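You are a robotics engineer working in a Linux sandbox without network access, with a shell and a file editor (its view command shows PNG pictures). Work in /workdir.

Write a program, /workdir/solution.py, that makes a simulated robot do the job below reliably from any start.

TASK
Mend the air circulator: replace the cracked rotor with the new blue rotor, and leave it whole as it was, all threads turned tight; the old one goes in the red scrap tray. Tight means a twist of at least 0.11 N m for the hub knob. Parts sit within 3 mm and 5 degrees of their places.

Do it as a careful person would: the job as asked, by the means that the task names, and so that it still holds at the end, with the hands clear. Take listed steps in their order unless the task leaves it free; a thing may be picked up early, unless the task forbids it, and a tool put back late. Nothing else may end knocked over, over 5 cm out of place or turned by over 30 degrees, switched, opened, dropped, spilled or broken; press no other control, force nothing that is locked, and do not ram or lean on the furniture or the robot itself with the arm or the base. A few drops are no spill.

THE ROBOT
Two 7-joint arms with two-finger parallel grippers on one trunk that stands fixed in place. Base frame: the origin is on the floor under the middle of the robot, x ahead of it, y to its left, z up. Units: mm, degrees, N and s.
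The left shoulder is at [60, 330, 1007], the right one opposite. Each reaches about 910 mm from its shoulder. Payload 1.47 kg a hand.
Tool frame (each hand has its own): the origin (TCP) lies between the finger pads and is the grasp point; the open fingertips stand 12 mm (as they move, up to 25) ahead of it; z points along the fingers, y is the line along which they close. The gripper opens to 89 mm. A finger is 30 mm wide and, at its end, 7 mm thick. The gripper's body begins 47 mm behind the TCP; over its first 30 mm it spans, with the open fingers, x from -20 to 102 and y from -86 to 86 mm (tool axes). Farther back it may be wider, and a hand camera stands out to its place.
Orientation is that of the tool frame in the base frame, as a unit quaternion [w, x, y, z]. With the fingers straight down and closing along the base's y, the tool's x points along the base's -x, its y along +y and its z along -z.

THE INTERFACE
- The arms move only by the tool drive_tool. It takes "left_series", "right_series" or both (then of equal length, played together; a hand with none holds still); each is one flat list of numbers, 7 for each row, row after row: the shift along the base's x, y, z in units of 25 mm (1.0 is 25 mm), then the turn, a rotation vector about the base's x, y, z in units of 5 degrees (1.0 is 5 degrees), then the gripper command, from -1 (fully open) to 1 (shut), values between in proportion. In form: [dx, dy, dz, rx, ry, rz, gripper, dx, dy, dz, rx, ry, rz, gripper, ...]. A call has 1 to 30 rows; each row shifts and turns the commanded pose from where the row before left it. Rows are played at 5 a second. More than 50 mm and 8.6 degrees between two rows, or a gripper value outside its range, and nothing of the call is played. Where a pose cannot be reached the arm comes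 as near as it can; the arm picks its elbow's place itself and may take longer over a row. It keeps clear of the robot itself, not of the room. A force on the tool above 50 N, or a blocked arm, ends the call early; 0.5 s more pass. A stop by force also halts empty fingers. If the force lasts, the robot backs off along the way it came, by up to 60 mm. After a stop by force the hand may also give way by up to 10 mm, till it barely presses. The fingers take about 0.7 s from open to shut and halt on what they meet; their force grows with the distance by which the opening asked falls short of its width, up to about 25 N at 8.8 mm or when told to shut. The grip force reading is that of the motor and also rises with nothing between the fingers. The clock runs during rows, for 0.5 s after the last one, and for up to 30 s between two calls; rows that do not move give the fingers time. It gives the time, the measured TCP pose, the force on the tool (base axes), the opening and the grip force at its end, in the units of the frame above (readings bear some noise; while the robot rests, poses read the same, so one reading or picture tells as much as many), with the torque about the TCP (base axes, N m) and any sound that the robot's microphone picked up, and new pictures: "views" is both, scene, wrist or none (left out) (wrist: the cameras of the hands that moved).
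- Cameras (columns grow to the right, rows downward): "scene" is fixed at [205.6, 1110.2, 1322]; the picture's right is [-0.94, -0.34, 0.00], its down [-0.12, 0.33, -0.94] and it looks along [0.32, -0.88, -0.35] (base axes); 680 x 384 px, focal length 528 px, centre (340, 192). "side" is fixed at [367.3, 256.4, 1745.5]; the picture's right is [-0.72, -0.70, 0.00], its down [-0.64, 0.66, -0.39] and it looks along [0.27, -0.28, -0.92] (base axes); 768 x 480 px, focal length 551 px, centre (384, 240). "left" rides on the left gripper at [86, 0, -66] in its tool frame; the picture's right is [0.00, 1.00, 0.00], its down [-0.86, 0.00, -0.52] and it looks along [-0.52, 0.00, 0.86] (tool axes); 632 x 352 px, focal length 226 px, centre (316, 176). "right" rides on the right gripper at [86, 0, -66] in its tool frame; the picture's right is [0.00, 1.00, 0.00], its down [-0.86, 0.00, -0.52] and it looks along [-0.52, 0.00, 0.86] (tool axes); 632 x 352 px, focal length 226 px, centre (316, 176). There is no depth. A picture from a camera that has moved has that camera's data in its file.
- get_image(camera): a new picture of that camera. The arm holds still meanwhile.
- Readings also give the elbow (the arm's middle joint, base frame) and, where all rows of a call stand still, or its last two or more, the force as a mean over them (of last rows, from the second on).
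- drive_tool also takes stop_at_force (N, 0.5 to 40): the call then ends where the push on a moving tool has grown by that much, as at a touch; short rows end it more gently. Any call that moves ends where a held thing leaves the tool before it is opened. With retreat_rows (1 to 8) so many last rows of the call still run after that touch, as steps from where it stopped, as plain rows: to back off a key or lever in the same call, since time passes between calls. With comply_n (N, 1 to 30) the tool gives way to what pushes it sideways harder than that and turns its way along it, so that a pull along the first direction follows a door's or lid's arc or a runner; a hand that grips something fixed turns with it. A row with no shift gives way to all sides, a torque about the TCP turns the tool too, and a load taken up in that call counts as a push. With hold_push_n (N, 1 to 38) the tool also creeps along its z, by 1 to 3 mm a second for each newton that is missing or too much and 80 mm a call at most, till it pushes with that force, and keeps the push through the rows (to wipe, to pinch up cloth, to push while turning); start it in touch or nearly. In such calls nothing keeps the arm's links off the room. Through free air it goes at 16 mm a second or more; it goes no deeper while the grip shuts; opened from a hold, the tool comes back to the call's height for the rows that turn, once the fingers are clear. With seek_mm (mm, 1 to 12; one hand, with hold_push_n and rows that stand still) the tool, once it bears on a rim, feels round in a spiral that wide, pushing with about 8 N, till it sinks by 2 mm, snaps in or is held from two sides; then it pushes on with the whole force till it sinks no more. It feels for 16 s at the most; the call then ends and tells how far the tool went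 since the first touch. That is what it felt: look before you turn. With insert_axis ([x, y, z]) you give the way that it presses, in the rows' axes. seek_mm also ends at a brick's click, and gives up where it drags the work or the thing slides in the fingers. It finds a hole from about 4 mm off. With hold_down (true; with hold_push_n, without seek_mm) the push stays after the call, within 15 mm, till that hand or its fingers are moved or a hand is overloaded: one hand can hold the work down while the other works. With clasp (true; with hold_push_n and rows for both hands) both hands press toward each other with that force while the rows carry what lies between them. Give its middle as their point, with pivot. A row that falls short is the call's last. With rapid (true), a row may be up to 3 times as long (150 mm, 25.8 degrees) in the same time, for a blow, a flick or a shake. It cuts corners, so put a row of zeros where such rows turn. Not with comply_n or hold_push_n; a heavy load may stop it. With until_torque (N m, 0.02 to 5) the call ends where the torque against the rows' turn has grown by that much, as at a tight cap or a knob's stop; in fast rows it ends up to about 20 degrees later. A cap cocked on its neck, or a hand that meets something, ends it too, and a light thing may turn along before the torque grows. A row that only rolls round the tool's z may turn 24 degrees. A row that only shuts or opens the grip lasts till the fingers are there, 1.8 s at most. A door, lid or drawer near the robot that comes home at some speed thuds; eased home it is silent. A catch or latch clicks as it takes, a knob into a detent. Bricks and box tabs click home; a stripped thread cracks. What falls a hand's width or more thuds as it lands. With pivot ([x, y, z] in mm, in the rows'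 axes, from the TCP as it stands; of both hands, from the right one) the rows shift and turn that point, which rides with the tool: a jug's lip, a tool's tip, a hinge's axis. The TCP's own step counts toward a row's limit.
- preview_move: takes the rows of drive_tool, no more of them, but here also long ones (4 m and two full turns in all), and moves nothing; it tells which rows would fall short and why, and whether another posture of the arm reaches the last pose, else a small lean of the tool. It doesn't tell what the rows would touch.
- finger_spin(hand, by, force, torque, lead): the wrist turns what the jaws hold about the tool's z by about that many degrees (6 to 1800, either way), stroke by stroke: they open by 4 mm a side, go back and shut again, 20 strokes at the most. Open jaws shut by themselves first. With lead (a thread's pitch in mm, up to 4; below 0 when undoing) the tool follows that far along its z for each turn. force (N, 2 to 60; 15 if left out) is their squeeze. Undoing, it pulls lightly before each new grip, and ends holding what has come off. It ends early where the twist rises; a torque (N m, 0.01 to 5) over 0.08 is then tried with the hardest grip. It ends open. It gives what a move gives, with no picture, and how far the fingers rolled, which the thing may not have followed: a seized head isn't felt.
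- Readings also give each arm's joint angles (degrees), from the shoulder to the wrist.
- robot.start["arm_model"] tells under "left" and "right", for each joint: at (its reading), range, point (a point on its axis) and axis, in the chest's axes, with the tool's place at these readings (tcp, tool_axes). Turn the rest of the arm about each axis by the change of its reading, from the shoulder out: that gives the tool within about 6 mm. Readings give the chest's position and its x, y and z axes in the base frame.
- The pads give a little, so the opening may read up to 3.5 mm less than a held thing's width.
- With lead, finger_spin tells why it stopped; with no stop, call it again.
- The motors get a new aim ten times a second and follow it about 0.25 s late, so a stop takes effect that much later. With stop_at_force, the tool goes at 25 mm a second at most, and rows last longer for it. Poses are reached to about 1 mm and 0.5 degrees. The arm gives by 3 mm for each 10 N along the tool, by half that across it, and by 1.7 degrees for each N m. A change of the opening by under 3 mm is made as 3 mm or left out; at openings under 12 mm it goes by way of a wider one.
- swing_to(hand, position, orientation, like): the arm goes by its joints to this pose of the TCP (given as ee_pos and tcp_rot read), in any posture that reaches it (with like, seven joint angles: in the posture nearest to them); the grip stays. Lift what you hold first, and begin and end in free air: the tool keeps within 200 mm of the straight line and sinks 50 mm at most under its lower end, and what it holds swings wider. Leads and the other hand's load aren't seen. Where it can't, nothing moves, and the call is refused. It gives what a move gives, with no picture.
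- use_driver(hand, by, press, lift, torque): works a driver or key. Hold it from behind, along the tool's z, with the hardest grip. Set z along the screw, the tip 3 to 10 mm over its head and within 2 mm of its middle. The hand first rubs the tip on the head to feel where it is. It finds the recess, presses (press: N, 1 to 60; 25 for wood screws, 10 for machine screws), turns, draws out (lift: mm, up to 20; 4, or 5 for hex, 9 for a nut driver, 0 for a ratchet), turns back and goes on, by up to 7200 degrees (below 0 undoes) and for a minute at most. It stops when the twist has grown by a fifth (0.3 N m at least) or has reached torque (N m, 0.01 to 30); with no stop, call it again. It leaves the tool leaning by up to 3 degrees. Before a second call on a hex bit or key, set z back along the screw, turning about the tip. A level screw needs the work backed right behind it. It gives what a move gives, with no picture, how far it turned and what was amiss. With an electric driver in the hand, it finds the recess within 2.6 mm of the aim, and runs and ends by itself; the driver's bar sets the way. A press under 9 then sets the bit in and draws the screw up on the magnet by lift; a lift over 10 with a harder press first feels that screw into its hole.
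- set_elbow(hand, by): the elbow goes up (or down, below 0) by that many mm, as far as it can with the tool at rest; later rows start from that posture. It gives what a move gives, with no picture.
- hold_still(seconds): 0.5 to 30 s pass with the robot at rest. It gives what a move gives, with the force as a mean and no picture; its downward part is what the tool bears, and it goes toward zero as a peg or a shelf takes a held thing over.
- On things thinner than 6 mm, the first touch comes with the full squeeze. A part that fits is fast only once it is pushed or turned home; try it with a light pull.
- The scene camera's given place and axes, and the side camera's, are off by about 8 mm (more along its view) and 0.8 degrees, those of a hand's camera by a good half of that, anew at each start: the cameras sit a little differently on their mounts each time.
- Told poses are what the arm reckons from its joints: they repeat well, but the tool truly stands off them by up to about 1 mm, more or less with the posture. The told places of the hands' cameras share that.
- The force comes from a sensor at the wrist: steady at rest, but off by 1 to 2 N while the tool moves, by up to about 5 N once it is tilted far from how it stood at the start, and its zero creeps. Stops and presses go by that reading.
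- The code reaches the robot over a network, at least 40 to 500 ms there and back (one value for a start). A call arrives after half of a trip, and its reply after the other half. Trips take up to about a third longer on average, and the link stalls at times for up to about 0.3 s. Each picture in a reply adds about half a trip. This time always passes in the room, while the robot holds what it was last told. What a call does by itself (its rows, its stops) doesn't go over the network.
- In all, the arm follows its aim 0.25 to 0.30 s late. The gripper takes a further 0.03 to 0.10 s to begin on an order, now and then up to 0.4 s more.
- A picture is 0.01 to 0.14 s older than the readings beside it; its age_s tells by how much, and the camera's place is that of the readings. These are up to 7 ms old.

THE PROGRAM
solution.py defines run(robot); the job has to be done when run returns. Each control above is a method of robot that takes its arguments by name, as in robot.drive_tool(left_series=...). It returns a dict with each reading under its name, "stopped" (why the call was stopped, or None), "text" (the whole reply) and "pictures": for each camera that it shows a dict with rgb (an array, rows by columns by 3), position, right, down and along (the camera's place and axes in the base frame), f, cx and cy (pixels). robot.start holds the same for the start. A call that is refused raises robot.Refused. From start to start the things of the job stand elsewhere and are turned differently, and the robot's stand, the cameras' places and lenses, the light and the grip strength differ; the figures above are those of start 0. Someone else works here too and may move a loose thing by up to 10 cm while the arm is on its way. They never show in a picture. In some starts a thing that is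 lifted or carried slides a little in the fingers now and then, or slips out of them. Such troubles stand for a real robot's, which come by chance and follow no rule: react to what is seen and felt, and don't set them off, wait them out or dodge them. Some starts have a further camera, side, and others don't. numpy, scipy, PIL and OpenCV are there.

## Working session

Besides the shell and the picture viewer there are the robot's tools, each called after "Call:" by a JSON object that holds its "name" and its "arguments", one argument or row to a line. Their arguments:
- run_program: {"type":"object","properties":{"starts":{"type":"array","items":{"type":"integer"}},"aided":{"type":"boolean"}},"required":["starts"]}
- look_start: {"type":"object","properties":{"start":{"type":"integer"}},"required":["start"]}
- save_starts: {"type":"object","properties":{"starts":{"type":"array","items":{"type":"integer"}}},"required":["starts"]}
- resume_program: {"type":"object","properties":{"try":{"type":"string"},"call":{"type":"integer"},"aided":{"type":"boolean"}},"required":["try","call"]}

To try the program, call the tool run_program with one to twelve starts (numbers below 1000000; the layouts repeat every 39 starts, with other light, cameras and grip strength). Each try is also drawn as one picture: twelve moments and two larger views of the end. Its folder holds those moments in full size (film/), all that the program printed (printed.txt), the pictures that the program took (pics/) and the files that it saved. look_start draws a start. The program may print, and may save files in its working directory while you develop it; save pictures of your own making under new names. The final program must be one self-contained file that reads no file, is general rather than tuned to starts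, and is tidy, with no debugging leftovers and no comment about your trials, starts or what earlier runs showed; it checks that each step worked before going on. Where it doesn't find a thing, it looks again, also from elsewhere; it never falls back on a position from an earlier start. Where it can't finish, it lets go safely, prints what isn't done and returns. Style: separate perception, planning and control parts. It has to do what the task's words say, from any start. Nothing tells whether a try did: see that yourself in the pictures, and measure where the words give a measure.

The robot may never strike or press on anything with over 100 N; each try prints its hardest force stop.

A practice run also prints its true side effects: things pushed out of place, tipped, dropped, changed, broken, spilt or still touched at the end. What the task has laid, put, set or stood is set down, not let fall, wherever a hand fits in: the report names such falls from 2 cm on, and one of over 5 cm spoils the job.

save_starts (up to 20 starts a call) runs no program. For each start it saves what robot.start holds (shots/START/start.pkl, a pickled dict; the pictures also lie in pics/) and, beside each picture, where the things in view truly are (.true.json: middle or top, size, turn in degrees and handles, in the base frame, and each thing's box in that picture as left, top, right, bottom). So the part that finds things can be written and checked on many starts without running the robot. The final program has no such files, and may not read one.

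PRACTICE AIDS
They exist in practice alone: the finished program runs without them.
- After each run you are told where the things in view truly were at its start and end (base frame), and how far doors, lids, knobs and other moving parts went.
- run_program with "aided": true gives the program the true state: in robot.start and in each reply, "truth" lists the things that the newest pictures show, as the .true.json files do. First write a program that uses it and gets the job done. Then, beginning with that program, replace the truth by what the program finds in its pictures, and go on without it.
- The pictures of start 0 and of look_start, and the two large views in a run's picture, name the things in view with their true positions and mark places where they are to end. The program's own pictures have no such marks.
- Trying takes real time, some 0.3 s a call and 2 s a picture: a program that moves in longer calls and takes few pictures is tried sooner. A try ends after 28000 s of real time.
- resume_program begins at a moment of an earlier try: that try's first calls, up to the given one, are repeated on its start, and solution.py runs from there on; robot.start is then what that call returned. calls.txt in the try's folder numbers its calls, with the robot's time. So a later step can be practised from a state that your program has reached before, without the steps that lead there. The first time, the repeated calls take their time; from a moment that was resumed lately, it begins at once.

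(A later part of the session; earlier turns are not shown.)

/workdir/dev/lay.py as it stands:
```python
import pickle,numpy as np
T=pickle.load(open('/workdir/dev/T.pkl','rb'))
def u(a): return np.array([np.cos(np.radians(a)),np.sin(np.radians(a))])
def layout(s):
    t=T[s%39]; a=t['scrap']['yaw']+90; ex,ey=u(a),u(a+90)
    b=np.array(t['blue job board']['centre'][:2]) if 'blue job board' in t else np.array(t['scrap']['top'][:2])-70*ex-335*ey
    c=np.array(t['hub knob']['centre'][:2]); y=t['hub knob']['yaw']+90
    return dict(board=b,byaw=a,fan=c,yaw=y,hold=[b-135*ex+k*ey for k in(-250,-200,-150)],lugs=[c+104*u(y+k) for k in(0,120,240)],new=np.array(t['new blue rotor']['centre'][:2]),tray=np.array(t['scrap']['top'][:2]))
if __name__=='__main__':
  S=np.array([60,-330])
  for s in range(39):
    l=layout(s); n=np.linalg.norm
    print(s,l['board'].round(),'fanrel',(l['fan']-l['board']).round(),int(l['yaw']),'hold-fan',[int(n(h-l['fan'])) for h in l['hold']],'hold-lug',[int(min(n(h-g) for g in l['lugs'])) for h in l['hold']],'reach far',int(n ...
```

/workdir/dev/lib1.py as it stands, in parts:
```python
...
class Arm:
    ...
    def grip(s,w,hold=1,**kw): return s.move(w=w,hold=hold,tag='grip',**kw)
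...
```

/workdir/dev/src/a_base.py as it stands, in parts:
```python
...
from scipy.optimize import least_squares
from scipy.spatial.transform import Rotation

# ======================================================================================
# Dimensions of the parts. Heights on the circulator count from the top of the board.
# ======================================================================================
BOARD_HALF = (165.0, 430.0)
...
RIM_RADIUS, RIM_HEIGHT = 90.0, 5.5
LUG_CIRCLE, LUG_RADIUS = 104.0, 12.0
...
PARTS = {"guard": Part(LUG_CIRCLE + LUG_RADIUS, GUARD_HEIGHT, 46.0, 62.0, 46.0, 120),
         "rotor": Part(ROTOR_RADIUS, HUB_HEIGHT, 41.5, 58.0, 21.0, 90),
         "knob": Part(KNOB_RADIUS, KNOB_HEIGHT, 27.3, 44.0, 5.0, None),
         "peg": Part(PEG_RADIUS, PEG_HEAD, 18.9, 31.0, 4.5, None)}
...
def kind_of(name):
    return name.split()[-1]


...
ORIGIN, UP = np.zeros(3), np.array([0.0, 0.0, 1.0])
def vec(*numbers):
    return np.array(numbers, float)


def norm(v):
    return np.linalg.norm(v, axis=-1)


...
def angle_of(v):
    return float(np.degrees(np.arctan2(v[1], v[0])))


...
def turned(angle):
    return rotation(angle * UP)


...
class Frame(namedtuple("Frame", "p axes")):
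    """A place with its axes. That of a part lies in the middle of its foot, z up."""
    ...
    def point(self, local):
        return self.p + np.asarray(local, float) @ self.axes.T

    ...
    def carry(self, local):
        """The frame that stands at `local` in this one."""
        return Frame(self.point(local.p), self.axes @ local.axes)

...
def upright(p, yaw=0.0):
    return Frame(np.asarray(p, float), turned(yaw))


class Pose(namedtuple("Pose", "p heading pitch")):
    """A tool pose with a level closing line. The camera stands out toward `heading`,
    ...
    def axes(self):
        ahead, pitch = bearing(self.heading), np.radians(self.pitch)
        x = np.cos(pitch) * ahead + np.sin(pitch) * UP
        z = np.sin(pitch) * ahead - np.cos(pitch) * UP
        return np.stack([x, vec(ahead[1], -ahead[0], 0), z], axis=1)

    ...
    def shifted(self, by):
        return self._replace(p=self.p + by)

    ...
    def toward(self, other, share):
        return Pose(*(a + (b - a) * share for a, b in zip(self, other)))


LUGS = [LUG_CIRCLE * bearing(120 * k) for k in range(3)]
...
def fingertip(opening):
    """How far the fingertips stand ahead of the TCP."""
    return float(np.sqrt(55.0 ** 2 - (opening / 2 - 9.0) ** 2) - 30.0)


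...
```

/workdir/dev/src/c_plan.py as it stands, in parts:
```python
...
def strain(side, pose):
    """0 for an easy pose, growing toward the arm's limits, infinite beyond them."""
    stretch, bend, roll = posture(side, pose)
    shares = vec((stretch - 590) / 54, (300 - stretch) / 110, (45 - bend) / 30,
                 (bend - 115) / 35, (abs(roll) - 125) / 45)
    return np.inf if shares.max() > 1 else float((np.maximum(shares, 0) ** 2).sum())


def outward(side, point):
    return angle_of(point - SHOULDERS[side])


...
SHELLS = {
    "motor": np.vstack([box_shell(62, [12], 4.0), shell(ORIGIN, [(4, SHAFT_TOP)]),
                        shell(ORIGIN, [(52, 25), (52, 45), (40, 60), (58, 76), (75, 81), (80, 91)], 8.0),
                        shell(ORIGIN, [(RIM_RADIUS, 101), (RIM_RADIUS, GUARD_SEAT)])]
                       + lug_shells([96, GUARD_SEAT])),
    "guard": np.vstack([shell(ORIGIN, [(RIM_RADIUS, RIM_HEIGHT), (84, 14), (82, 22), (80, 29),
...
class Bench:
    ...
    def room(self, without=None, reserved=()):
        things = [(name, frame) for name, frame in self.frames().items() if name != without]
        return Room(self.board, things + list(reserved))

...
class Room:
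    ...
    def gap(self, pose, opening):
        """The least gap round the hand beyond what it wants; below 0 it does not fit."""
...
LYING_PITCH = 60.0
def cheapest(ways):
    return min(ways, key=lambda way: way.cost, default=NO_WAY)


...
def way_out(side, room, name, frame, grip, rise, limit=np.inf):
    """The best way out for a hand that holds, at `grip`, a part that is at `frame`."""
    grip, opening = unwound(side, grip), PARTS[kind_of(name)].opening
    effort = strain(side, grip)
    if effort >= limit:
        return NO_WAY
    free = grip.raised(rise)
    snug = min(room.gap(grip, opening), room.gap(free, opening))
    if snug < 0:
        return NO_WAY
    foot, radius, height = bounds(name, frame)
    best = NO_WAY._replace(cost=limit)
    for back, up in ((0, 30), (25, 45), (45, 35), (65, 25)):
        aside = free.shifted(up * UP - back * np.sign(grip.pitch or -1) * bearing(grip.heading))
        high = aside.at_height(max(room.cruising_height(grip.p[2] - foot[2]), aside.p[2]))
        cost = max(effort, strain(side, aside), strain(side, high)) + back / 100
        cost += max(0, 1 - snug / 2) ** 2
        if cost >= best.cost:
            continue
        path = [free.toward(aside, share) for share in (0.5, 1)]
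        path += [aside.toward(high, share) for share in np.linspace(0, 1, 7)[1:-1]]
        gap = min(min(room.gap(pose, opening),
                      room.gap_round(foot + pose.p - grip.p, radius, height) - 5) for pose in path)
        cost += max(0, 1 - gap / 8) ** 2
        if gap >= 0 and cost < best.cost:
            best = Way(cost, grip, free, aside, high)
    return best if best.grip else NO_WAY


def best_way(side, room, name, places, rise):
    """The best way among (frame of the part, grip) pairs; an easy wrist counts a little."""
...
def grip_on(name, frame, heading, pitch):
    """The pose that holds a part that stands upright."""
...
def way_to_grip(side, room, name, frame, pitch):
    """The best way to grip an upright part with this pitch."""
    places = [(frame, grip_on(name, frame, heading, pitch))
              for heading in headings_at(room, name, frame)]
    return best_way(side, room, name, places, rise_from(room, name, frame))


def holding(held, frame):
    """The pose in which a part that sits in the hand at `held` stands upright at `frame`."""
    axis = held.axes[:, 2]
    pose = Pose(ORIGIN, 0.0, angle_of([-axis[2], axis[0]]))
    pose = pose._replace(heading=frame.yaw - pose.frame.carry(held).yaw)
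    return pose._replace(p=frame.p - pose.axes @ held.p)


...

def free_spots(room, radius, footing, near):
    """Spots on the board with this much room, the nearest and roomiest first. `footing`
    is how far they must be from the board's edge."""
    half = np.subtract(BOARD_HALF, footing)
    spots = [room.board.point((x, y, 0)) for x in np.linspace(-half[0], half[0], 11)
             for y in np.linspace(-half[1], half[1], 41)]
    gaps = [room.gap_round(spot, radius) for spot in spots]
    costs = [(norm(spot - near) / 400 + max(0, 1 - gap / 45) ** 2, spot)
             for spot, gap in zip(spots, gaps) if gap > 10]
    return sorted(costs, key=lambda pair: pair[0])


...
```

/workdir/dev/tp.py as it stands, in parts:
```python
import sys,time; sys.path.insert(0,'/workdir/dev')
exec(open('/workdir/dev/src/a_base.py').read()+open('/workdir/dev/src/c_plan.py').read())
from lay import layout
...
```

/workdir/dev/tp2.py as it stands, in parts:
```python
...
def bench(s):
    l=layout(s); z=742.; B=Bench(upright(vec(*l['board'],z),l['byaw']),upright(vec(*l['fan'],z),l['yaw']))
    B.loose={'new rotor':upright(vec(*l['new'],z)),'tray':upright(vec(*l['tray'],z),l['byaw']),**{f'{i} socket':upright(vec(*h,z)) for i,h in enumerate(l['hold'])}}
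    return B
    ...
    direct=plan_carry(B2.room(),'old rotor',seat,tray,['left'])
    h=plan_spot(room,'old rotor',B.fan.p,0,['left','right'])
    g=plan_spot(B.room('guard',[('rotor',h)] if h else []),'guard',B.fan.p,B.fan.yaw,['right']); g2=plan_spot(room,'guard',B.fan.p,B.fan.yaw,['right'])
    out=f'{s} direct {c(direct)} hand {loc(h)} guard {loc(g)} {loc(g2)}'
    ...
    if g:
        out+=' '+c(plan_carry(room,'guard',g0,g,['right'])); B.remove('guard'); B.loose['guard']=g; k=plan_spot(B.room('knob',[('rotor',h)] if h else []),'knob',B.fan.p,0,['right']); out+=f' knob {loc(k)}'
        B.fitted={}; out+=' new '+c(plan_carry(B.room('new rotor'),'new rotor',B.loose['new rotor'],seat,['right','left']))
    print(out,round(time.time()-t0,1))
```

```bash
cd /workdir/dev; python - <<'E'
p='src/c_plan.py'; s=open(p).read()
a=s.index("def free_spots("); b=s.index("# ======================================================================================\n# Planning: where to look from")
s=s[:a]+'''def free_spots(room, name, near, yaws):
    """Frames on the board with room for a part, each with a cost: the nearer and the
    roomier, the lower."""
    discs, footing = [(ORIGIN, PARTS[kind_of(name)].radius)], (50.0, 50.0)
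    if name == "guard":
        discs = [(ORIGIN, RIM_RADIUS)] + [(lug, LUG_RADIUS) for lug in LUGS]
        footing = (RIM_RADIUS + 4, 65.0)
    half = np.subtract(BOARD_HALF, footing)
    spots = room.board.point(list(itertools.product(np.linspace(-half[0], half[0], 11),
                                                    np.linspace(-half[1], half[1], 49), [0])))
    plan, found = cKDTree(room.points[:, :2]), []
    for yaw in yaws:
        gaps = np.min([plan.query((spots + turned(yaw) @ middle)[:, :2])[0] - radius
                       for middle, radius in discs], axis=0)
        costs = norm(spots - near) / 400 + np.maximum(1 - gaps / 45, 0) ** 2 + abs(yaw - yaws[0]) / 200
        found += [(cost, upright(spot, yaw)) for cost, spot in zip(costs[gaps > 10], spots[gaps > 10])]
    return sorted(found, key=lambda pair: pair[0])


def plan_spot(room, name, frame, sides):
    """A free spot for the part at `frame` to stand, in easy reach of all these arms; or None."""
    def effort(side, spot):
        raised = upright(spot.p + 80 * UP)
        return min(pitch / 30 + strain(side, grip_on(name, raised, outward(side, spot.p), pitch))
                   for pitch in PITCHES)

    yaws = frame.yaw + (vec(0, -30, 30, 60) if name == "guard" else vec(0))
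    spots = [(cost + sum(effort(side, spot) for side in sides), spot)
             for cost, spot in free_spots(room, name, frame.p, yaws)[:500]]
    for cost, spot in sorted(spots, key=lambda pair: pair[0])[:25]:
        if cost < np.inf and all(any(way_to_grip(side, room, name, spot, pitch).cost < 1.2
                                     for pitch in PITCHES) for side in sides):
            return spot
    return None


# ======================================================================================
# Planning: parts that lie on their sides
# ======================================================================================

def lying(name, point, heading):
    """The frame of a part that lies on the board at `point`, its foot toward `heading`."""
    return Frame(point + PARTS[kind_of(name)].radius * UP, Pose(point, heading, 90.0).axes * [1, -1, -1])


def foot_heading(frame):
    return angle_of(-frame.axes[:, 2])


def lying_grip(name, frame, heading, pitch):
    """The pose that holds a lying part, with the fingers just off the board."""
    part, pose = PARTS[kind_of(name)], Pose(frame.point(9.3 * UP), heading, pitch)
    tips = (2.2 + 15 * abs(np.sin(np.radians(pitch))) - part.radius) * UP
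    return pose.shifted(tips - fingertip(part.width) * pose.axes[:, 2])


def way_to_raise(side, room, name, frame):
    """The way to grip a lying part from behind, so that the hand can stand it up."""
    return way_out(side, room, name, frame, lying_grip(name, frame, foot_heading(frame), LYING_PITCH), 26)


def way_to_shift(side, room, name, frame):
    """The way to grip a lying part from above, so that it can be laid elsewhere."""
    places = [(frame, lying_grip(name, frame, foot_heading(frame) + turn, pitch))
              for turn in (0, 180) for pitch in (0, 15, -15, 30, -30, 45)]
    return cheapest(way._replace(cost=way.cost + abs(way.grip.pitch) / 60)
                    for way in (way_out(side, room, name, *place, 26) for place in places) if way.grip)


def plan_bed(room, name, near, side):
    """A free spot to lay a part so that this arm can raise it again; or None."""
    for _, spot in free_spots(room, name, near, [0])[:400:3]:
        beds = [lying(name, spot.p, outward(side, spot.p) + turn) for turn in (-110, -80, 80, 110)]
        costs = [way_to_raise(side, room, name, bed).cost for bed in beds]
        if min(costs) < 0.5:
            return beds[int(np.argmin(costs))]
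    return None


def way_to_lay(side, room, name, held, bed):
    """The way to lay a held part on its bed, as flat as the hand can tip it."""
    stand = holding(held, upright(ORIGIN)).pitch
    if abs(stand) > 44:   # it lies across the fingers already
        poses = [Pose(ORIGIN, foot_heading(bed) + 90 + 90 * np.sign(stand), stand - 90 * np.sign(stand))]
    else:
        poses = [Pose(ORIGIN, foot_heading(bed), min(stand + 90, LYING_PITCH))]
    places = []
    for pose in poses:
        frame = pose.frame.carry(held)
        fingers = pose.frame.point([(x, 0, fingertip(PARTS[kind_of(name)].width)) for x in (-15, 15)])
        low = min(frame.point(SHELLS[kind_of(name)])[:, 2].min(), fingers[:, 2].min() - 2)
        shift = vec(*(bed.p - frame.p)[:2], room.board.p[2] - low)
        places.append((frame._replace(p=frame.p + shift), pose.shifted(shift)))
    return best_way(side, room, name, places, 26)


'''+s[b:]
s=s.replace("    snug = min(room.gap(grip, opening), room.gap(free, opening))\n","    snug = min(room.gap(grip.toward(free, share), opening) for share in np.linspace(0, 1, 2 + int(rise / 30)))\n")
open(p,'w').write(s)
p='src/a_base.py'; s=open(p).read()
s=s.replace("from scipy.spatial.transform","from scipy.spatial import cKDTree\nfrom scipy.spatial.transform")
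open(p,'w').write(s)
p='tp2.py'; s=open(p).read()
s=s.replace("'old rotor',B.fan.p,0,","'old rotor',B.fan,").replace("'guard',B.fan.p,B.fan.yaw,","'guard',B.fan,").replace("'knob',B.fan.p,0,","'knob',B.fan,")
s=s.replace("    print(out,","    B=bench(s); bed=plan_bed(B.room(None,[('guard',g)]),'first peg',B.fan.p,'right'); out+=f' bed {loc(bed)} {bed and round(foot_heading(bed))}'\n    print(out,")
open(p,'w').write(s)
E
python tp2.py "[0,1,2,7,8,10,13,15,18,20,21,36]"
```

```text
0 direct inf-None hand [-115, 16] guard [-14, -335] [-14, -335] 0.2r0 knob [0, 63] new 0.0r0 bed [-92, -48] -56 1.4
1 direct inf-None hand [-115, 0] guard [71, -365] [71, -365] 0.2r8 knob [46, -32] new 0.0r0 bed [-92, -301] 103 1.0
2 direct 0.9l15 hand None guard [0, -335] [0, -335] 0.1r0 knob [-115, 48] new 0.4r15 bed [-115, -332] 73 1.3
7 direct 0.2l0 hand [115, 0] guard [71, -365] [71, 76] 0.2r0 knob [-92, -16] new 0.1r0 bed [69, -48] -78 1.4
8 direct 0.6l15 hand None guard [14, -289] [14, -289] 0.4r15 knob [-115, 63] new 0.5r15 bed [-115, 48] -45 1.7
10 direct inf-None hand [-46, 32] guard [57, -365] [-71, 46] 0.2r8 knob [-115, -317] new 0.2r8 bed [46, -47] -62 1.0
13 direct inf-None hand [-69, 0] guard [71, -365] [-43, 30] 0.2r0 knob [46, -63] new 0.2r8 bed [-69, -63] -55 1.1
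15 direct inf-None hand [-115, 0] guard [57, -365] [0, 0] 0.4r15 knob [-92, -348] new 0.4r15 bed [-23, -63] -61 1.1
18 direct 0.1l0 hand [23, 95] guard [-28, -350] [-28, -350] 0.2r0 knob [-115, 16] new 0.0r0 bed [-46, 32] -38 1.1
20 direct 0.3l8 hand [46, 32] guard [71, -365] [71, -365] 0.3r0 knob [-69, -16] new 0.0r0 bed [69, -48] -55 1.4
21 direct inf-None hand [23, 127] guard [14, -304] [14, -304] 0.3r8 knob [-115, 48] new 0.2r8 bed [-115, -16] -58 1.4
36 direct 1.2l15 hand [-23, 16] guard [71, -365] [0, 15] 0.2r8 knob [-115, -348] new 0.1r0 bed [23, -79] -59 1.1
```

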